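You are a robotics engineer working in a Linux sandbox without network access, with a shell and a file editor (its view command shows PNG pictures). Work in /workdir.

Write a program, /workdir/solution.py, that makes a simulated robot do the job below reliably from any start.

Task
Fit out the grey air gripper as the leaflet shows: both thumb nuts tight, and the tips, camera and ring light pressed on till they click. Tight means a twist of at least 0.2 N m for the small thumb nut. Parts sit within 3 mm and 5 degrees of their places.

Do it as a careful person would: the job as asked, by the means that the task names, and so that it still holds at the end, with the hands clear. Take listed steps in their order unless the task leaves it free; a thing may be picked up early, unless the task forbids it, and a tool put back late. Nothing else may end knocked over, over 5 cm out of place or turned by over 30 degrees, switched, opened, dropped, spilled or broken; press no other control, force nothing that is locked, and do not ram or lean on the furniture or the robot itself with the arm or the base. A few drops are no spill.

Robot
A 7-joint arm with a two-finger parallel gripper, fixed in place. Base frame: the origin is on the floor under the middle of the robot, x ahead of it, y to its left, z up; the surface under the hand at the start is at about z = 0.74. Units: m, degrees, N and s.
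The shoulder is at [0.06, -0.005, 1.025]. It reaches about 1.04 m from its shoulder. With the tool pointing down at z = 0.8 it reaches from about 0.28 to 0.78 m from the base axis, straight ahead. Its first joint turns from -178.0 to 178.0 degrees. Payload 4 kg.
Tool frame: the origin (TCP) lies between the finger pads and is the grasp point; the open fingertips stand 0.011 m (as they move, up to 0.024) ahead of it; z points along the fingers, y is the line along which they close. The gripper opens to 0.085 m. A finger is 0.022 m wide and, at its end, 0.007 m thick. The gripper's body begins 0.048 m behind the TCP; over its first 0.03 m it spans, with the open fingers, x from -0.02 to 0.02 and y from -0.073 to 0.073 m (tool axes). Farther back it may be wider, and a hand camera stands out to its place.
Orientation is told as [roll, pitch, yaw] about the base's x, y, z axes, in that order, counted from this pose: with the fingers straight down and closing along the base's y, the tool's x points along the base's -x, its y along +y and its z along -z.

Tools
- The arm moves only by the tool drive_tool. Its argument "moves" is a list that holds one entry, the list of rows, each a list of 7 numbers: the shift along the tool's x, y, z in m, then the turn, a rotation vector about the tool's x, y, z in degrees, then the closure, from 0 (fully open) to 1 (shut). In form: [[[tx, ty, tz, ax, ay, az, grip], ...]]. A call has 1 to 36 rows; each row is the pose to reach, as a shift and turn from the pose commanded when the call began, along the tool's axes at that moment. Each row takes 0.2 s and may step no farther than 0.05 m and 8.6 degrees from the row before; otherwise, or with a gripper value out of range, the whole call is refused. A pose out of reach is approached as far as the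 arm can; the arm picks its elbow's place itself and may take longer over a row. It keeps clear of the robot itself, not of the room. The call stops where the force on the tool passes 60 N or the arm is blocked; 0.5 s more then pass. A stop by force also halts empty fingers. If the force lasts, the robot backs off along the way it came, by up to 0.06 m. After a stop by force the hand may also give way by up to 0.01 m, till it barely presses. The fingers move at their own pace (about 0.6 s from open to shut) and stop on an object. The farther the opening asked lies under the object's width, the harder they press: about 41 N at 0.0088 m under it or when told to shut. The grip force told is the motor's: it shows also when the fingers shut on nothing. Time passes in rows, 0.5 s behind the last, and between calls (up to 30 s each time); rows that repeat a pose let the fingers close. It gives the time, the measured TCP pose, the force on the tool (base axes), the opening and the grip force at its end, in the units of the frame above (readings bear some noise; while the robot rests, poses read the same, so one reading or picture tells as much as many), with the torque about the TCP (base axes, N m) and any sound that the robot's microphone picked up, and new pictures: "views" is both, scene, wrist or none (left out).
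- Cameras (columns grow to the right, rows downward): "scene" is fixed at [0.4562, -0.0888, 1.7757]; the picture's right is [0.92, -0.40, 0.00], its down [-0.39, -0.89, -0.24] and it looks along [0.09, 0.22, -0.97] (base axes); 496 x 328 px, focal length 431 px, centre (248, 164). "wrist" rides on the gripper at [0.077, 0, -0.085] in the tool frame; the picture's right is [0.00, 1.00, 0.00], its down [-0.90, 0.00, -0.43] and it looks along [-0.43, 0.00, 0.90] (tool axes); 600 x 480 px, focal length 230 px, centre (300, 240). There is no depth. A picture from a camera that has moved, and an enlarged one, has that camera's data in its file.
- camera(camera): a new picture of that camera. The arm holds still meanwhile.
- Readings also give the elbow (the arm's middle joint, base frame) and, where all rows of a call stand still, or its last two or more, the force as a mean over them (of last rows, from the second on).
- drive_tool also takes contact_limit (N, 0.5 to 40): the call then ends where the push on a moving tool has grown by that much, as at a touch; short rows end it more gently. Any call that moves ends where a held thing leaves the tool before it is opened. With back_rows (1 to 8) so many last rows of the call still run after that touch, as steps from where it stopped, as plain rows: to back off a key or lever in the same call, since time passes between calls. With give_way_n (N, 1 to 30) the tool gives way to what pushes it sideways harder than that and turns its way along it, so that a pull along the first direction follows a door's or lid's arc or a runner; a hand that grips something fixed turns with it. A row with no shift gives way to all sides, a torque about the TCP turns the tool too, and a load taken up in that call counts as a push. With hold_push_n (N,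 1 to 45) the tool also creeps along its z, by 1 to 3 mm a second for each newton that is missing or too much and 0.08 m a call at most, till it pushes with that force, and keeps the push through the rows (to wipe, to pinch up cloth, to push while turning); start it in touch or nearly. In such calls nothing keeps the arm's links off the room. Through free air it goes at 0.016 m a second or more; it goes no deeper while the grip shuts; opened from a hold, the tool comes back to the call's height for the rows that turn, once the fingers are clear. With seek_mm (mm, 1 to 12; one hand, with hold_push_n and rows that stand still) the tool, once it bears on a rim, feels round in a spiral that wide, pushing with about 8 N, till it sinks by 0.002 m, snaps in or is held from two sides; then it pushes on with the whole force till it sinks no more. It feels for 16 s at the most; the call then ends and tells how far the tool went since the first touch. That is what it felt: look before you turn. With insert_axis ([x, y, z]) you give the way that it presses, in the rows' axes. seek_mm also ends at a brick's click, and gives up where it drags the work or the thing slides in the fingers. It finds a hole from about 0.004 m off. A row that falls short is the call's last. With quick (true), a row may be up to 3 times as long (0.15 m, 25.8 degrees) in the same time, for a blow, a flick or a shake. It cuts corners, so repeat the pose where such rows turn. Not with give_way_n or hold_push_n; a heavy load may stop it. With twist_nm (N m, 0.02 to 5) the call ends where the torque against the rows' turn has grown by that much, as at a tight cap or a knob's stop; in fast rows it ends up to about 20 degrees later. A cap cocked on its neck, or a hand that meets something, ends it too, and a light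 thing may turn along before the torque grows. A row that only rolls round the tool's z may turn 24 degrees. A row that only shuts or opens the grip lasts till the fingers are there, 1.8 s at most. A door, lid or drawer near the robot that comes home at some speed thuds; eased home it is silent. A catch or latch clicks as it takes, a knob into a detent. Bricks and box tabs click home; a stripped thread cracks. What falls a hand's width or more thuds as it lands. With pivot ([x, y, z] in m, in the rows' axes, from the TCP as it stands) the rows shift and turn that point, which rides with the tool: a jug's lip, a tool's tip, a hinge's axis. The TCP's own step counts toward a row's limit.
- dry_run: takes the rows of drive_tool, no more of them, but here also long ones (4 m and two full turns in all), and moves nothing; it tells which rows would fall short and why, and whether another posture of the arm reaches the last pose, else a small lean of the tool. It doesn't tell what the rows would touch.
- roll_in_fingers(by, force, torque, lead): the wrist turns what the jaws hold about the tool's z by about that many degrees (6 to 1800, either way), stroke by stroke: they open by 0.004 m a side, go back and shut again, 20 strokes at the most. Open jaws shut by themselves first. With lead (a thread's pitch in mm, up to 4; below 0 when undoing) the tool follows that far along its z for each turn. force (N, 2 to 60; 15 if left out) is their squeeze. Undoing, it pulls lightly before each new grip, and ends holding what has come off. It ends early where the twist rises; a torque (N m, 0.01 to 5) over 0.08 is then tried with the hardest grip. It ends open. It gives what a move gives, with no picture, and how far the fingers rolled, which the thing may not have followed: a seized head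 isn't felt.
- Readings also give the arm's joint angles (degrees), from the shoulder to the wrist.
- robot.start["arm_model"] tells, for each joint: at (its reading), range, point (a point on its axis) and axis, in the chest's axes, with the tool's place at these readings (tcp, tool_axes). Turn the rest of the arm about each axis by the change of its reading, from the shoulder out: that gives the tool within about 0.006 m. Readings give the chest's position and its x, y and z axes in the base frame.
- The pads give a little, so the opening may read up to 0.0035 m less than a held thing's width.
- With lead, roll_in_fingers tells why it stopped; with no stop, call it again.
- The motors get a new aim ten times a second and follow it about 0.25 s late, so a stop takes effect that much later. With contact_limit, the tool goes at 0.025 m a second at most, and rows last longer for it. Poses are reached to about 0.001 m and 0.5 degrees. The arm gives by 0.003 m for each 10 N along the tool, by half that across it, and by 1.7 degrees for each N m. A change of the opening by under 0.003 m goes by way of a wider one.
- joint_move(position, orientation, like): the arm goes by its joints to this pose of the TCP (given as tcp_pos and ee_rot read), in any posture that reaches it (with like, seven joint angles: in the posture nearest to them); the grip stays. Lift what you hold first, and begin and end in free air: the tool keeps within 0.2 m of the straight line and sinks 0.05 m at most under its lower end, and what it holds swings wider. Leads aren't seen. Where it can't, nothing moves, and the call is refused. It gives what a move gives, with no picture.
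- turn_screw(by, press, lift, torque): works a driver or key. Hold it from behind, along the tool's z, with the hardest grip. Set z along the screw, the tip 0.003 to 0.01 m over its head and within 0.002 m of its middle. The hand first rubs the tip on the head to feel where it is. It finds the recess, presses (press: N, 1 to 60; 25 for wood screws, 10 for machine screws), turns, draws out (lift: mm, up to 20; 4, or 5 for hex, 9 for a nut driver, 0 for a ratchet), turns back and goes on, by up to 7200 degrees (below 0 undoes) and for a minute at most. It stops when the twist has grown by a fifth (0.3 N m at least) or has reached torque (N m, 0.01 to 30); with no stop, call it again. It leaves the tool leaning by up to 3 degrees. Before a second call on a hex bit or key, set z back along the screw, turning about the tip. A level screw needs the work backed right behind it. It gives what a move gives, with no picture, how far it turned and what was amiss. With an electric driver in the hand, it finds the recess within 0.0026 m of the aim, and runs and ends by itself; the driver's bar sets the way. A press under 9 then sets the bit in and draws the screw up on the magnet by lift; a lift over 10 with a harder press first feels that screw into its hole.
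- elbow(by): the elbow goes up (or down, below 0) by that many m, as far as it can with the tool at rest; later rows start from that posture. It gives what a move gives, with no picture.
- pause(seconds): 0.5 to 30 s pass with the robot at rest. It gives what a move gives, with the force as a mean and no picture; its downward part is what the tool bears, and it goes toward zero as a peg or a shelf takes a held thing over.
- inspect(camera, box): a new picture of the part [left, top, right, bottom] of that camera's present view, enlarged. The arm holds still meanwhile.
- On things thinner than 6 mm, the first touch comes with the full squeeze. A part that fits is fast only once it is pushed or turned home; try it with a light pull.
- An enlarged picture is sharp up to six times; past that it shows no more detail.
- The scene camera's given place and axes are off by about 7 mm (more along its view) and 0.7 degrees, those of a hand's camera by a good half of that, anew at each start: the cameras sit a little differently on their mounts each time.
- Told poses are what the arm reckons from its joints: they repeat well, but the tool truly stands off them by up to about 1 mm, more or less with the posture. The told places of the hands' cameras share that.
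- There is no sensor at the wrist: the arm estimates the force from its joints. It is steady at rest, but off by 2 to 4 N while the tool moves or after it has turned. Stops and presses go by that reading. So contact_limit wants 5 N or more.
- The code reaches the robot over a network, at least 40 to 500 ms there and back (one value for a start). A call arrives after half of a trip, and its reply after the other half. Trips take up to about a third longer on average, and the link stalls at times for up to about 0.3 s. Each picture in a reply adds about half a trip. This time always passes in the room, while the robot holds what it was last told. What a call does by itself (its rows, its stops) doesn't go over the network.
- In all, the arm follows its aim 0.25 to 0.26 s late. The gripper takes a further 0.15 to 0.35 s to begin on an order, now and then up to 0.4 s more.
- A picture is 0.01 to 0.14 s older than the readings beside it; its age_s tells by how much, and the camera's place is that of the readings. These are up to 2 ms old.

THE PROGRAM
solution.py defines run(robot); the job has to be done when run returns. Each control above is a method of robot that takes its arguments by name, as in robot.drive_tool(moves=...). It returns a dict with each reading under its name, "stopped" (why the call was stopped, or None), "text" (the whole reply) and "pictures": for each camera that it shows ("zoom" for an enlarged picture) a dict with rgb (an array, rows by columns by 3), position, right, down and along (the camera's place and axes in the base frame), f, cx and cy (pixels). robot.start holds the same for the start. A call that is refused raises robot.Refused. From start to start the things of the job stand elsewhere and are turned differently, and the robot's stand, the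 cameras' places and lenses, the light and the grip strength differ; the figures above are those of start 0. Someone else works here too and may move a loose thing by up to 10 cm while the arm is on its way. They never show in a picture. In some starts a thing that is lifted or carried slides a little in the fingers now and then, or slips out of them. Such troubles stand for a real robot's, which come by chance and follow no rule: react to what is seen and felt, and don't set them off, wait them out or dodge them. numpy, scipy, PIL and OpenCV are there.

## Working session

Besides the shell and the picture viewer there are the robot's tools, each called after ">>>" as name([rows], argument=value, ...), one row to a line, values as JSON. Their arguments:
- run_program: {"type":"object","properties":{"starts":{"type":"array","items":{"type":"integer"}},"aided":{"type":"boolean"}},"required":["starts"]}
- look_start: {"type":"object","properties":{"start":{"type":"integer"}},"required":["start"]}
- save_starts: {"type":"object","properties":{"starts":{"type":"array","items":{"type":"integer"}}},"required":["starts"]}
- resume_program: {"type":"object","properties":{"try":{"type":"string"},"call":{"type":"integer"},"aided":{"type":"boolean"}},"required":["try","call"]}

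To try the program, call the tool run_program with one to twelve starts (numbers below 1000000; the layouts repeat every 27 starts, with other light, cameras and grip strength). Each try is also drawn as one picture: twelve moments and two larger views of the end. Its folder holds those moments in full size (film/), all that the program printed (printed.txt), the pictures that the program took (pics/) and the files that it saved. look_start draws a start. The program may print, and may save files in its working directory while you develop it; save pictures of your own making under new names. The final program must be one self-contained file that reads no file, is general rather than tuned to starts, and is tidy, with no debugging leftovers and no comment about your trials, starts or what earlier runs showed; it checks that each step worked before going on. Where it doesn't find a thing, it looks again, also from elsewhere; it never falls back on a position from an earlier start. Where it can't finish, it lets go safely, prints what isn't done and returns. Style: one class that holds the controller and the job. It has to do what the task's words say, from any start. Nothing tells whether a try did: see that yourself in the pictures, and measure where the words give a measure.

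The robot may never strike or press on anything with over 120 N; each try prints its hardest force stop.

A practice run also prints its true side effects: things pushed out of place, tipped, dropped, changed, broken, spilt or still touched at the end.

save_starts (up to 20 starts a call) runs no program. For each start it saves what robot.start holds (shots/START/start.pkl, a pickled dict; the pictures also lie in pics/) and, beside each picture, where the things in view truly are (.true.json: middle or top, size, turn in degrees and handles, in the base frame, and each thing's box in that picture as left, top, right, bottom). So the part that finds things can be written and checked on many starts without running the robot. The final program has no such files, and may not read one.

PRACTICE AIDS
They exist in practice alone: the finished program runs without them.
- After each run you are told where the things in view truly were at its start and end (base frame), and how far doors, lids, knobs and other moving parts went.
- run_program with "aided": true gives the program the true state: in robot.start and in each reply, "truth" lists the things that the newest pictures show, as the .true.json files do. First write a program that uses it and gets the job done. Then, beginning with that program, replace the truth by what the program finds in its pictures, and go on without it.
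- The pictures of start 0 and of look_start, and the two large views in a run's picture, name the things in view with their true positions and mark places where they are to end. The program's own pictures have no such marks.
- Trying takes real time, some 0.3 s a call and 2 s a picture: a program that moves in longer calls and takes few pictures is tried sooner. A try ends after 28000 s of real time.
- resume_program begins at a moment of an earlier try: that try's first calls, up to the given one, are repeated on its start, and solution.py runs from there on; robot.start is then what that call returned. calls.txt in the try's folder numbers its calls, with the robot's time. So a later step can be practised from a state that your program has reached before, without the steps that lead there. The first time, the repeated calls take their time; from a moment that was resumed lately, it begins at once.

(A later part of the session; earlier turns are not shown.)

>>> resume_program(try="005_start0", call=33, aided=true)

```text
start 0: the program ran to its end; ended at 205 s after 39 calls; force stops 0; side effects: none; picture: runs/009_start0/film.png
truly, at the start (base frame, m): gripper finger middle [0.683, 0.259, 0.773], turned -82.0 degrees; gripper finger middle [0.566, 0.021, 0.773], turned 177.0 degrees; small thumb nut middle [0.564, 0.263, 0.747], turned -162.0 degrees; rubber tip middle [0.714, -0.039, 0.753], turned -61.0 degrees; small thumb nut middle [0.54, 0.188, 0.747], turned -49.0 degrees; rubber tip middle [0.619, -0.194, 0.753], turned 126.0 degrees; small camera middle [0.447, 0.341, 0.767], turned 51.0 degrees; ring light middle [0.679, -0.21, 0.746], turned 17.0 degrees
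truly, at the end (base frame, m): gripper finger middle [0.65, 0.002, 0.868], turned -90.0 degrees; gripper finger middle [0.566, 0.021, 0.773], turned 177.0 degrees; small thumb nut middle [0.65, -0.016, 0.85], turned 171.0 degrees; rubber tip middle [0.714, -0.039, 0.753], turned -61.0 degrees; small thumb nut middle [0.54, 0.188, 0.747], turned -49.0 degrees; rubber tip middle [0.619, -0.194, 0.753], turned 126.0 degrees; small camera middle [0.447, 0.341, 0.767], turned 51.0 degrees; ring light middle [0.679, -0.21, 0.746], turned 17.0 degrees; leaflet middle [0.936, 0.077, 0.873], turned -76.0 degrees
[1.3, 0.4, 0.5] T [0.02, -0.01, 0.12] w 0.0257 15.8 []
14 light t 158.0 [0.6505, -0.0153, 0.8704] [-0.1, -0.1, 33.7] F [-0.1, -0.4, -2.3] T [0.23, -0.07, -0.38] w 0.026 16.9 []
[([0.65, -0.016, 0.85], -175.0)]
16 back t 161.4 [0.6504, -0.0158, 0.8704] [0.2, 0.3, 145.6] F [0.5, 0.3, 1.3] T [-0.02, -0.18, 0.08] w 0.0257 15.3 []
17 light t 164.1 [0.6502, -0.0154, 0.8685] [0.0, -0.1, 33.8] F [2.3, 2.0, -5.4] T [-0.23, -0.02, -0.48] w 0.026 15.5 []
[([0.65, -0.016, 0.85], -176.0)]
19 back t 169.1 [0.6504, -0.016, 0.8722] [0.2, 0.3, 145.7] F [2.3, 0.0, 3.1] T [-0.11, 0.03, 0.12] w 0.0257 16.3 []
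20 light t 171.0 [0.6495, -0.0156, 0.8686] [-0.1, -0.1, 34.0] F [3.0, 0.5, -0.6] T [0.07, 0.46, -0.15] w 0.026 16.2 []
[([0.65, -0.016, 0.85], -178.0)]
22 back t 174.4 [0.6496, -0.0154, 0.8705] [0.2, 0.2, 145.7] F [1.7, 1.5, 0.3] T [0.13, -0.21, 0.13] w 0.0257 16.3 []
23 light t 176.4 [0.6492, -0.016, 0.8684] [-0.3, 0.0, 33.9] F [-0.2, -2.0, -2.2] T [0.09, -0.09, -0.41] w 0.026 15.8 []
[([0.65, -0.016, 0.85], -178.0)]
26 roll t 191.1 [0.6497, -0.0154, 0.8698] [0.0, 0.1, 131.7] F [-0.9, 0.2, 1.6] T [0.04, -0.27, 0.1] w 0.0393 0.0 ['fingers rolled: 11.0', 'strokes: 2', 'stopped: the twist at the wrist rose to the torque asked for']
[([0.65, -0.016, 0.85], 177.0)]
28 shut t 192.3 [0.6497, -0.0154, 0.8699] [0.0, 0.1, 131.7] F [-1.1, 0.7, 1.6] T [-0.13, -0.16, 0.16] w 0.0252 40.5 []
29 slow t 195.4 [0.6496, -0.015, 0.8698] [-0.1, 0.1, 122.0] F [-0.1, -1.1, -0.1] T [0.09, -0.03, -0.2] w 0.0257 40.5 ['stopped in row 7: the torque grew by the amount asked; the commanded pose is now the measured one']
30 open t 196.7 [0.6495, -0.0151, 0.8699] [-0.1, 0.1, 122.5] F [1.7, 0.4, -0.4] T [-0.1, 0.22, -0.16] w 0.0337 0.2 []
[([0.65, -0.016, 0.85], 172.0)]
33 force t 199.2 [0.6492, -0.0144, 0.8699] [-0.1, 0.1, 117.1] F [0.2, -1.8, -2.3] T [0.3, -0.03, 0.31] w 0.026 40.7 []
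34 force t 200.3 [0.6492, -0.014, 0.8698] [-0.1, 0.1, 110.8] F [2.2, 0.0, -1.8] T [-0.09, 0.27, 0.04] w 0.026 40.9 []
35 force t 201.5 [0.6496, -0.0147, 0.8698] [-0.2, 0.0, 104.6] F [1.5, 0.4, -1.5] T [0.09, 0.19, -0.1] w 0.0257 41.1 []
36 force t 202.7 [0.6497, -0.0148, 0.8698] [-0.1, 0.0, 98.8] F [0.9, -0.5, -2.1] T [0.13, 0.17, 0.02] w 0.0252 41.0 []
37 force t 203.8 [0.6497, -0.0148, 0.8698] [-0.2, 0.0, 92.9] F [1.2, -0.8, -1.0] T [-0.18, 0.2, 0.23] w 0.0252 40.9 []
38 open t 205.0 [0.6497, -0.0148, 0.8698] [-0.2, 0.0, 92.3] F [0.7, -0.8, -1.0] T [-0.01, 0.19, -0.27] w 0.0332 0.1 []
[([0.65, -0.016, 0.85], 171.0)]
```

```bash
cd /workdir; head -c -1750 runs/009*/printed.txt | sed 's/, /,/g; s/\b0\././g'
```

```text
3 3 t 78.7 [.6499,-.0156,.8756] [-.2,.2,33.8] F [-.3,.0,-2.1] T [-.12,.09,-.45] w .026 17.4 []
4 3 t 92.2 [.6502,-.0156,.8745] [-.2,-.1,33.8] F [.3,-1.3,.2] T [-.1,.11,-.48] w .026 16.4 []
5 3 t 105.3 [.6498,-.0154,.8737] [-.2,.1,33.7] F [-.5,-1.1,-1.5] T [.02,.05,-.47] w .026 16.9 []
6 3 t 119.5 [.6496,-.0157,.8733] [-.2,-.2,33.8] F [-.7,-2.3,-.7] T [.2,-.14,-.4] w .026 17.6 []
7 3 t 133.2 [.6498,-.0158,.872] [-.1,.0,33.8] F [-.6,-.9,-.4] T [.11,-.03,-.39] w .026 16.7 []
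8 3 t 146.7 [.6493,-.0158,.8709] [.0,-.2,33.8] F [-.4,-2.2,-1.8] T [.13,-.06,-.44] w .026 17.0 []
[([.65,-.016,.851],-26.0)]
10 back t 150.3 [.6505,-.0158,.8713] [.3,-.1,145.9] F [1.5,-.6,.9] T [.08,-.12,.2] w .0257 16.1 []
11 light t 152.2 [.65,-.0156,.8706] [-.1,-.1,33.7] F [-1.4,-.5,.0] T [-.08,-.16,-.33] w .0252 14.2 []
[([.65,-.016,.851],-132.0)]
13 back t 155.8 [.6496,-.0157,.8712] [-.1,.2,145.8] F [1.3,.4,.5] T [.02,-.01,.12] w .0257 15.8 []
14 light t 158.0 [.6505,-.0153,.8704] [-.1,-.1,33.7] F [-.1,-.4,-2.3] T [.23,-.07,-.38] w .026 16.9 []
[([.65,-.016,.85],-175.0)]
16 back t 161.4 [.6504,-.0158,.8704] [.2,.3,145.6] F [.5,.3,1.3] T [-.02,-.18,.08] w .0257 15.3 []
17 light t 164.1 [.6502,-.0154,.8685] [.0,-.1,33.8] F [2.3,2.0,-5.4] T [-.23,-.02,-.48] w .026 15.5 []
[([.65,-.016,.85],-176.0)]
19 back t 169.1 [.6504,-.016,.8722] [.2,.3,145.7] F [2.3,.0,3.1] T [-.11,.03,.12] w .0257 16.3 []
20 light t 171.0 [.6495,-.0156,.8686] [-.1,-.1,34.0] F [3.0,.5,-.6] T [.07,.46,-.15] w .026 16.2 []
[([.65,-.016,.85],-178.0)]
2
```

```bash
cd /workdir && ls . src dev runs
```

```text
.:
allpics.py
dev
lg.py
m.png
m2.png
mont.py
pics
runs
shots
solution.py
src
start0

dev:
Pall.pkl
Pbody.pkl
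base.py
dims.py
dims_all.py
dims_body.py
e1.py
e2.py
e3.py
e4.py
e5.py
e6.py
e7.py
layouts.pkl
lib.py
t.py
t_body.py
tri.py

runs:
002_start0
003_start0
004_start0
005_start0
006_start0
007_start0
008_start0
008_start13
008_start16
009_start0

src:
a_geom.py
b_models.py
c_fit.py
d_see.py
```

```bash
cd /workdir && cat src/a_geom.py src/b_models.py src/c_fit.py src/d_see.py dev/lib.py lg.py mont.py
```

```text
"""Fits out the air gripper: fingers, thumb nuts, rubber tips, camera and ring light.

Lengths are in millimetres and angles in degrees; metres appear only in the robot's calls.
Poses are 4 x 4 matrices.
"""
import functools
import itertools
from types import SimpleNamespace as Record

import cv2
import numpy as np
from scipy.spatial import ConvexHull
from scipy.spatial.transform import Rotation

# ---------------------------------------------------------------------------- poses


def pose(place=(0, 0, 0), turn=(0, 0, 0)):
    """The pose with this origin, turned by a rotation vector."""
    T = np.eye(4)
    T[:3, :3] = cv2.Rodrigues(np.radians(np.asarray(turn, float)))[0]
    T[:3, 3] = place
    return T


def level(x, y, z, yaw=0.0):
    return pose((x, y, z), (0, 0, yaw))


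def inverse(T):
    back = np.eye(4)
    back[:3, :3] = T[:3, :3].T
    back[:3, 3] = -T[:3, 3] @ T[:3, :3]
    return back


def apply(T, points):
    return np.asarray(points, float) @ T[:3, :3].T + T[:3, 3]


def raised(T, by):
    return pose((0, 0, by)) @ T


def turn_of(T):
    return Rotation.from_matrix(T[:3, :3]).as_rotvec(degrees=True)


def bearing(vector):
    return np.degrees(np.arctan2(vector[1], vector[0]))


def angle_between(a, b):
    return np.degrees(np.arctan2(np.linalg.norm(np.cross(a, b)), np.dot(a, b)))


def wrap(angle, period=360.0):
    return (angle + period / 2) % period - period / 2


def length(vector):
    return np.linalg.norm(vector, axis=-1)


# ---------------------------------------------------------------------------- shapes


def block(xs, ys, zs):
    """Corners of a box with these ranges."""
    return np.array(list(itertools.product(xs, ys, zs)), float)


def turned(profile, x=0.0, y=0.0, sides=40):
    """Corners of a turned piece with this profile of (radius, height)."""
    a = np.arange(sides) * 2 * np.pi / sides
    return np.vstack([np.c_[x + r * np.cos(a), y + r * np.sin(a), np.full(sides, z)] for r, z in profile])


def shape(solids, circles=(), spacing=1.5):
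    """A thing made of convex solids and of flat circles (x, y, z, radius, facing up or down).

    It holds each solid's planes, and points along all edges with the two faces that meet there.
    """
    corners, planes, rows = [], [], []

    def add_edge(piece, a, b, face_a, face_b):
        first = sum(map(len, corners))
        span = length(piece[a] - piece[b]) / spacing
        count = max(1, int(span))
        rows.extend((first + a, first + b, (k + 0.5) / count, span / count, *face_a, *face_b) for k in range(count))

    for piece in solids:
        hull = ConvexHull(piece)
        planes.append(np.unique(hull.equations.round(5), axis=0))
        for i, neighbours in enumerate(hull.neighbors):
            for k, j in enumerate(neighbours):
                if i < j and hull.equations[i, :3] @ hull.equations[j, :3] < 0.9999:
                    add_edge(piece, *np.delete(hull.simplices[i], k), hull.equations[i, :3], hull.equations[j, :3])
        corners.append(piece)
    for x, y, z, radius, up in circles:
        piece = turned([(radius, z)], x, y)
        for k in range(len(piece)):
            add_edge(piece, k, (k + 1) % len(piece), (0, 0, up), (0, 0, up))
        corners.append(piece)
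    rows, corners = np.array(rows), np.vstack(corners)
    a, b = corners[rows[:, 0].astype(int)], corners[rows[:, 1].astype(int)]
    bend = (rows[:, 4:7] * rows[:, 7:]).sum(1)
    return Record(solids=list(solids), planes=planes, corners=corners, points=a + rows[:, 2:3] * (b - a),
                  tangents=(b - a) / length(b - a)[:, None], weights=np.sqrt(rows[:, 3]),
                  rows=rows,  #DEV
                  faces=(rows[:, 4:7], rows[:, 7:]), sharp=(bend < 0.8) | (bend > 0.9999))


def hidden(thing, eye, points, margin=-0.05):
    """Which points the thing, grown by the margin, hides from the eye; all in the thing's frame."""
    out = np.zeros(len(points), bool)
    for planes in thing.planes:
        start = points @ planes[:, :3].T + planes[:, 3] - margin
        rate = planes[:, :3] @ eye + planes[:, 3] - margin - start
        cross = -start / np.where(np.abs(rate) < 1e-9, 1e-9, rate)
        enter = np.where(rate <= -1e-9, cross, 0).max(1, initial=0)
        leave = np.where(rate > -1e-9, cross, 1).min(1, initial=1)
        out |= enter < leave
    return out


def distance(thing, points):
    """How far the points, in the thing's frame, are at least outside it."""
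    return np.min([(points @ planes[:, :3].T + planes[:, 3]).max(1) for planes in thing.planes], axis=0)


# ---------------------------------------------------------------------------- the robot

TABLE = 740.0
SHOULDER = np.array([60.0, 0.0, 1025.0])
WRIST_BEHIND, WRIST_REACH = 309.5, 722.0
FULL_OPENING = 85.2
POINTING_DOWN = np.diag([-1.0, 1.0, -1.0, 1.0])
NOMINAL_MOUNT = pose((77, 0, -85), (0, -25.5, 0)) @ level(0, 0, 0, 90)


def tip_ahead(opening):
    """How far the fingertips stand ahead of the TCP; they swing forward as they shut."""
    return np.sqrt(57.5 ** 2 - (opening / 2 - 5.7) ** 2) - 33.0


def slab(half_depth, outline):
    """Corners of a plate with this outline in y and z."""
    return np.array([(x, y, z) for x in (-half_depth, half_depth) for y, z in outline], float)


@functools.lru_cache(None)
def hand_shape(opening):
    """The gripper with its camera and the wrist, in the tool's frame."""
    h, t = opening / 2, tip_ahead(opening)
    swing = np.radians(46 * (1 - opening / FULL_OPENING) - 7)
    ky, kz = 30.6 + 31.7 * np.cos(swing), -83.5 + 31.7 * np.sin(swing)
    side = [np.array([(s * x, y, t - z) for s in (1, -1) for y in (h, h + 7.5) for x, z in ((9, 0), (11, 2), (11, 38))]),
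            slab(7.5, [(h + 7, t - 13), (h + 12, t - 13), (h + 15, t - 18), (h + 15, t - 45), (h + 7, t - 45)]),
            slab(14, [(h + 2, t - 38), (h + 14, t - 38), (h + 30, t - 46), (h + 32, t - 51), (ky + 6, kz + 3),
                      (ky + 5, kz - 5), (31, -92), (20, -80)]),
            slab(19.5, [(h + 2, t - 39), (h + 12, t - 39), (h + 14, t - 46), (20, -82), (7, -78)])]
    return shape(side + [piece * (1, -1, 1) for piece in side] + [
        np.vstack([block((-20, 20), (-30, 30), (-62,)), block((-30, 30), (-38, 38), (-72, -95))]),
        turned([(34, -76), (39, -92), (39, -142)], sides=12), turned([(47, -142), (47, -350)], sides=12),
        block((62, 100), (-16, 16), (-112, -74)), block((30, 82), (-48, 48), (-180, -138))], spacing=5)


# ---------------------------------------------------------------------------- the things
# The body's x runs along its jaws, and the camera's socket is on its -y side.

JAW_TOP, STUD_X, SOCKET_Y, NUT_SEAT, THREAD_PITCH = 95.0, 66.0, -62.0, 103.0, 1.0


def both_sides(solids):
    return solids + [piece * (-1, 1, 1) for piece in solids]


BODY = shape([block((-85.4, 85.4), (-25.7, 25.7), (30.7, 84.6)), turned([(43.8, 0), (43.8, 4.9)], sides=60),
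              turned([(28.6, 4.9), (28.6, 30.7)]), block((-18.9, 18.9), (-81, -25.7), (49.6, 54.3)),
              block((-19, 19), (-81, -78.4), (54.3, 64.1)), block((-19, 19), (-45.5, -42.9), (54.3, 64.1))]
             + both_sides([block((16.45, 19.05), (-81, -42.9), (54.3, 64.1)),
                           block((14.5, 81.3), (-12.4, 12.4), (84.6, JAW_TOP)),
                           turned([(2.92, JAW_TOP), (2.92, 114.6), (2, 115.9)], STUD_X),
                           turned([(2.45, JAW_TOP), (2.45, 100.2), (1.25, 101.9)], 40)]))
BODY_BULK = shape([block((-86, 86), (-26, 26), (30, 85)), turned([(45, 0), (45, 6)], sides=16),
                   turned([(29.5, 6), (29.5, 30)], sides=12), block((-19, 19), (-81, -26), (49, 55)),
                   block((-19, 19), (-81, -43), (55, 64.5)), block((-82, 82), (-13, 13), (85, JAW_TOP))]
                  + both_sides([block((63, 69), (-3, 3), (JAW_TOP, 116)), block((48, 62), (-42, -26), (39, 53))]),
                  spacing=4)
LEAFLET = shape([slab(210, [(-96.5, 0), (60, 265), (96.5, 0)])], spacing=8)


# ---------------------------------------------------------------------------- edge fitting


def project(view, points):
    """Array coordinates (column, row) of points in the camera's frame."""
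    return view.f * points[..., :2] / np.maximum(points[..., 2:], 1.0) + view.centre


def in_picture(view, pixels, border=3):
    rows, columns = view.rgb.shape[:2]
    return ((pixels >= border) & (pixels <= (columns - 1 - border, rows - 1 - border))).all(-1)


def visible_edges(view, thing, T, screens=()):
    """Indices of the edge points in sight. T and the screens' poses are in the camera's frame."""
    eye = inverse(T)[:3, 3]
    rays = eye - thing.points
    a, b = ((face * rays).sum(1) > 0 for face in thing.faces)
    index = np.flatnonzero(np.where(thing.sharp, a | b, a != b))
    index = index[in_picture(view, project(view, apply(T, thing.points[index])))]
    index = index[~hidden(thing, eye, thing.points[index])]
    for screen, S in screens:
        back = inverse(S)
        index = index[~hidden(screen, back[:3, 3], apply(back @ T, thing.points[index]), 0.6)]
    return index


def edge_offsets(view, pixels, normals, reach, keep=5):
    """Offsets and strengths of the strongest picture edges along each normal."""
    steps = np.arange(-reach - 2, reach + 3)
    line = pixels[:, None] + steps[:, None] * normals[:, None]
    side = normals[:, None, ::-1] * (1, -1)
    profile = sum(cv2.remap(view.smooth, (line + k * side).astype(np.float32), None, cv2.INTER_LINEAR,
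                            borderMode=cv2.BORDER_REPLICATE) for k in (-1.5, 0, 1.5)) / 3
    slope = length(profile[:, 2:] - profile[:, :-2])
    before, here, after = slope[:, :-2], slope[:, 1:-1], slope[:, 2:]
    contrast = here / (6 + 0.1 * profile[:, 2:-2].mean(2))
    strength = np.where((here > before) & (here >= after) & (contrast > 0.6), contrast / (contrast + 1.5), 0)
    offset = steps[2:-2] + 0.5 * (after - before) / np.maximum(2 * here - before - after, 1e-6)
    best = np.argsort(-strength, axis=1)[:, :keep]
    strength = np.take_along_axis(strength, best, 1)
    return np.where(strength > 0, np.take_along_axis(offset, best, 1), 1e3), strength


def fit_edges(sightings, spread, reaches, start=None):
    """Finds the parameters that lay the shapes' edges on the pictures' edges.

    A sighting is (view, shape, function from the parameters to its pose in the camera's frame, screens).
    The spread is the parameters' expected size and the reaches are the search widths, round by round.
    Returns the parameters and, for each sighting, the share of its edges that was found.
    """
    spread = np.asarray(spread, float)
    x = np.zeros(len(spread)) if start is None else np.array(start, float)
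    shares = np.zeros(len(sightings))
    for reach in reaches:
        terms = []
        for number, (view, thing, place, screens) in enumerate(sightings):
            T = place(x)
            index = visible_edges(view, thing, T, screens)
            if len(index) < 8:
                continue
            points = thing.points[index]
            pixels = project(view, apply(T, points))
            along = project(view, apply(T, points + 0.1 * thing.tangents[index])) - pixels
            normals = along[:, ::-1] * (1, -1) / np.maximum(length(along), 1e-9)[:, None]
            scale = view.f / np.median(apply(T, points)[:, 2])
            slopes = np.stack([((project(view, apply(place(x + step), points)) - pixels) * normals).sum(1) / 0.01
                               for step in 0.01 * np.eye(len(x))], axis=1)
            width = int(max(3, reach * scale))
            weight = np.clip(length(along) / (0.1 * scale), 0, 1) * thing.weights[index]
            terms.append((number, slopes, *edge_offsets(view, pixels, normals, width), width, scale, weight))
        change = np.zeros(len(x))
        for narrowing in (0.6, 0.5, 0.4, 0.3, 0.25):
            normal, right = np.diag(spread ** -2.0), -x / spread ** 2
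            for number, slopes, offsets, strengths, width, scale, weight in terms:
                sigma = narrowing * width
                miss = offsets - (slopes @ change)[:, None]
                belief = strengths ** 2 * np.exp(-0.5 * (miss / sigma) ** 2)
                total = belief.sum(1) + 1e-12
                trust = weight * total / (total + 0.08) / max(sigma, 0.25 * scale) ** 2
                normal += slopes.T @ (slopes * trust[:, None])
                right += slopes.T @ (trust * (belief * offsets).sum(1) / total)
                shares[number] = np.average(np.abs(miss).min(1) < max(1.2, 0.4 * scale), weights=weight + 1e-9)
            change = np.linalg.solve(normal, right)
        x += change
    return x, shares


# ---------------------------------------------------------------------------- finding things in pictures


def make_view(picture, camera, screens=()):
    """A picture with its camera's pose and what screens it: (shape, pose in the camera's frame)."""
    rgb = np.ascontiguousarray(picture["rgb"])
    return Record(rgb=rgb, smooth=cv2.GaussianBlur(rgb.astype(np.float32), (0, 0), 0.8), f=picture["f"],
                  centre=np.array([picture["cx"], picture["cy"]]) - 0.5, camera=camera, screens=list(screens))


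def pixel_of(view, points):
    return project(view, apply(inverse(view.camera), points))


def point_at(view, pixel, height):
    """Where the pixel's ray meets the level plane of that height."""
    ray = view.camera[:3, :3] @ np.r_[(np.asarray(pixel) - view.centre) / view.f, 1]
    return view.camera[:3, 3] + ray * (height - view.camera[2, 3]) / min(ray[2], -1e-3)


def paint(canvas, view, solids, T, value=1, origin=(0, 0)):
    """Fills in the outlines of convex solids that have the pose T in the camera's frame."""
    for piece in solids:
        points = apply(T, piece)
        if points[:, 2].min() > 3:
            outline = cv2.convexHull(np.round((project(view, points) - origin) * 8).astype(np.int32))
            cv2.fillConvexPoly(canvas, outline, value, shift=3)
    return canvas


def covered(view, things, grow=0):
    """The mask of the pixels under these (shape, pose in the camera's frame)."""
    canvas = np.zeros(view.rgb.shape[:2], np.uint8)
    for thing, T in things:
        paint(canvas, view, thing.solids, T)
    return cv2.dilate(canvas, np.ones((2 * grow + 1,) * 2, np.uint8)) > 0


def table_colour(view):
    """The colour of the table, which is the large warm surface in a wide picture."""
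    pixels = view.smooth[::3, ::3].reshape(-1, 3)
    pixels = pixels[pixels.mean(1) > 60]
    warmth = np.log((pixels[:, 0] + 1) / (pixels[:, 2] + 1))
    return np.median(pixels[np.abs(warmth - np.percentile(warmth, 85)) < 0.05], axis=0)


def tints(view, table):
    """For each pixel, as logarithms against the table: red over green, blue over green, brightness."""
    red, green, blue = np.moveaxis(np.log(view.smooth / table + 0.03), 2, 0)
    return red - green, blue - green, (red + green + blue) / 3


def plan_view(view, values, xs, ys, height):
    """The picture's values laid out on a level grid."""
    grid = np.stack([*np.meshgrid(xs, ys), np.full((len(ys), len(xs)), height)], axis=-1)
    return cv2.remap(values.astype(np.float32), pixel_of(view, grid).astype(np.float32), None, cv2.INTER_LINEAR)


def find_grey_thing(views, thing, heights, halo, around, radius, yaws, widest=None, cell=5.0):
    """The score and the pose on the table at which the shape best covers grey pixels, with bare table round it.

    Grey regions over the widest size don't count.
    """
    xs, ys = (np.arange(c - radius, c + radius, cell) for c in around[:2])
    layers = np.zeros((len(heights) + 1, len(ys), len(xs)), np.float32)
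    for view in views:
        red, blue, bright = tints(view, table_colour(view))
        grey = np.where((blue - red > 0.19) | (bright < -1.0), 1.0, -1.0) * ~covered(view, view.screens, 4)
        for layer, z in zip(layers, (*heights, 0)):
            plan = plan_view(view, grey, xs, ys, TABLE + z)
            if widest and z:
                disc = cv2.getStructuringElement(cv2.MORPH_ELLIPSE, (int(widest / cell),) * 2)
                plan[(cv2.morphologyEx((plan >= 0).astype(np.uint8), cv2.MORPH_OPEN, disc) > 0) & (plan > 0)] = 0
            layer += plan / len(views)
    half = int((length(thing.corners[:, :2]).max() + halo[1]) / cell) + 1
    flat = np.array([(x, y, 0) for y in range(-half, half + 1) for x in range(-half, half + 1)]) * cell
    cuts = [(distance(thing, flat + (0, 0, z)) < 0).reshape(2 * half + 1, -1) for z in heights]
    away = cv2.distanceTransform((~np.any(cuts, axis=0)).astype(np.uint8), cv2.DIST_L2, 3) * cell
    rim = (away > halo[0]) & (away < halo[1])
    kernels = [cut / np.sum(cuts) for cut in cuts] + [rim / -rim.sum()]
    best = (-np.inf, None)
    for yaw in yaws:
        spin = cv2.getRotationMatrix2D((half, half), -float(yaw), 1)
        score = sum(cv2.filter2D(layer, -1, cv2.warpAffine(kernel, spin, kernel.shape), borderType=cv2.BORDER_CONSTANT)
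                    for layer, kernel in zip(layers, kernels)) / 2
        row, column = np.unravel_index(score.argmax(), score.shape)
        if score[row, column] > best[0]:
            best = (score[row, column], level(xs[column], ys[row], TABLE, yaw))
    return best

import sys,pickle,json,time,glob; sys.path.insert(0,'/workdir')
for f in sorted(glob.glob('/workdir/src/[a-z]_*.py')): exec(compile(open(f).read(),f,'exec'))
from mont import mont; from PIL import Image
from lg import load,pic
np.set_printoptions(precision=2,suppress=True,linewidth=170)
def toolof(r):
    T=np.eye(4);T[:3,:3]=Rotation.from_euler('xyz',r['ee_rot'],degrees=True).as_matrix();T=T@POINTING_DOWN;T[:3,3]=np.array(r['tcp_pos'])*1000;return T
def camof(s):
    C=np.eye(4);C[:3]=np.c_[s['right'],s['down'],s['along'],s['position']*1000];return C
def outline(v,thing,T,im=None,col=(255,0,255)):
    im=v.rgb.copy() if im is None else im
    for p in thing.solids:
        q=apply(T,p)
        if q[:,2].min()>3: cv2.polylines(im,[cv2.convexHull(project(v,q).round().astype(np.int32))],True,col,1)
    return im
def lastpose(L,i):
    while 'tcp_pos' not in L[i][1]: i-=1
    return L[i][1]
import pickle,sys,glob
from PIL import Image
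from mont import mont
def load(run,start='*'):
    d=glob.glob(f'/workdir/runs/{int(run):03d}_start{start}')[0]
    return pickle.load(open(d+'/log.pkl','rb'))
def pic(L,i): return list(L[i][1]['pictures'].values())[-1]
if __name__=='__main__':
    L=load(sys.argv[1])
    mont([Image.fromarray(pic(L,int(i))['rgb']) for i in sys.argv[4:]],'m.png',int(sys.argv[2]),float(sys.argv[3]))
import sys
from PIL import Image
def mont(fs,out,cols=3,scale=1):
    ims=[Image.open(f).convert('RGB') if isinstance(f,str) else f for f in fs]
    ims=[i.resize((int(i.width*scale),int(i.height*scale)),Image.LANCZOS) for i in ims]
    w=max(i.width for i in ims);h=max(i.height for i in ims)
    W=Image.new('RGB',(w*cols,h*((len(ims)+cols-1)//cols)))
    for k,i in enumerate(ims): W.paste(i,(w*(k%cols),h*(k//cols)))
    W.save(out)
if __name__=='__main__':
    mont(sys.argv[4:],sys.argv[1],int(sys.argv[2]),float(sys.argv[3]))
```

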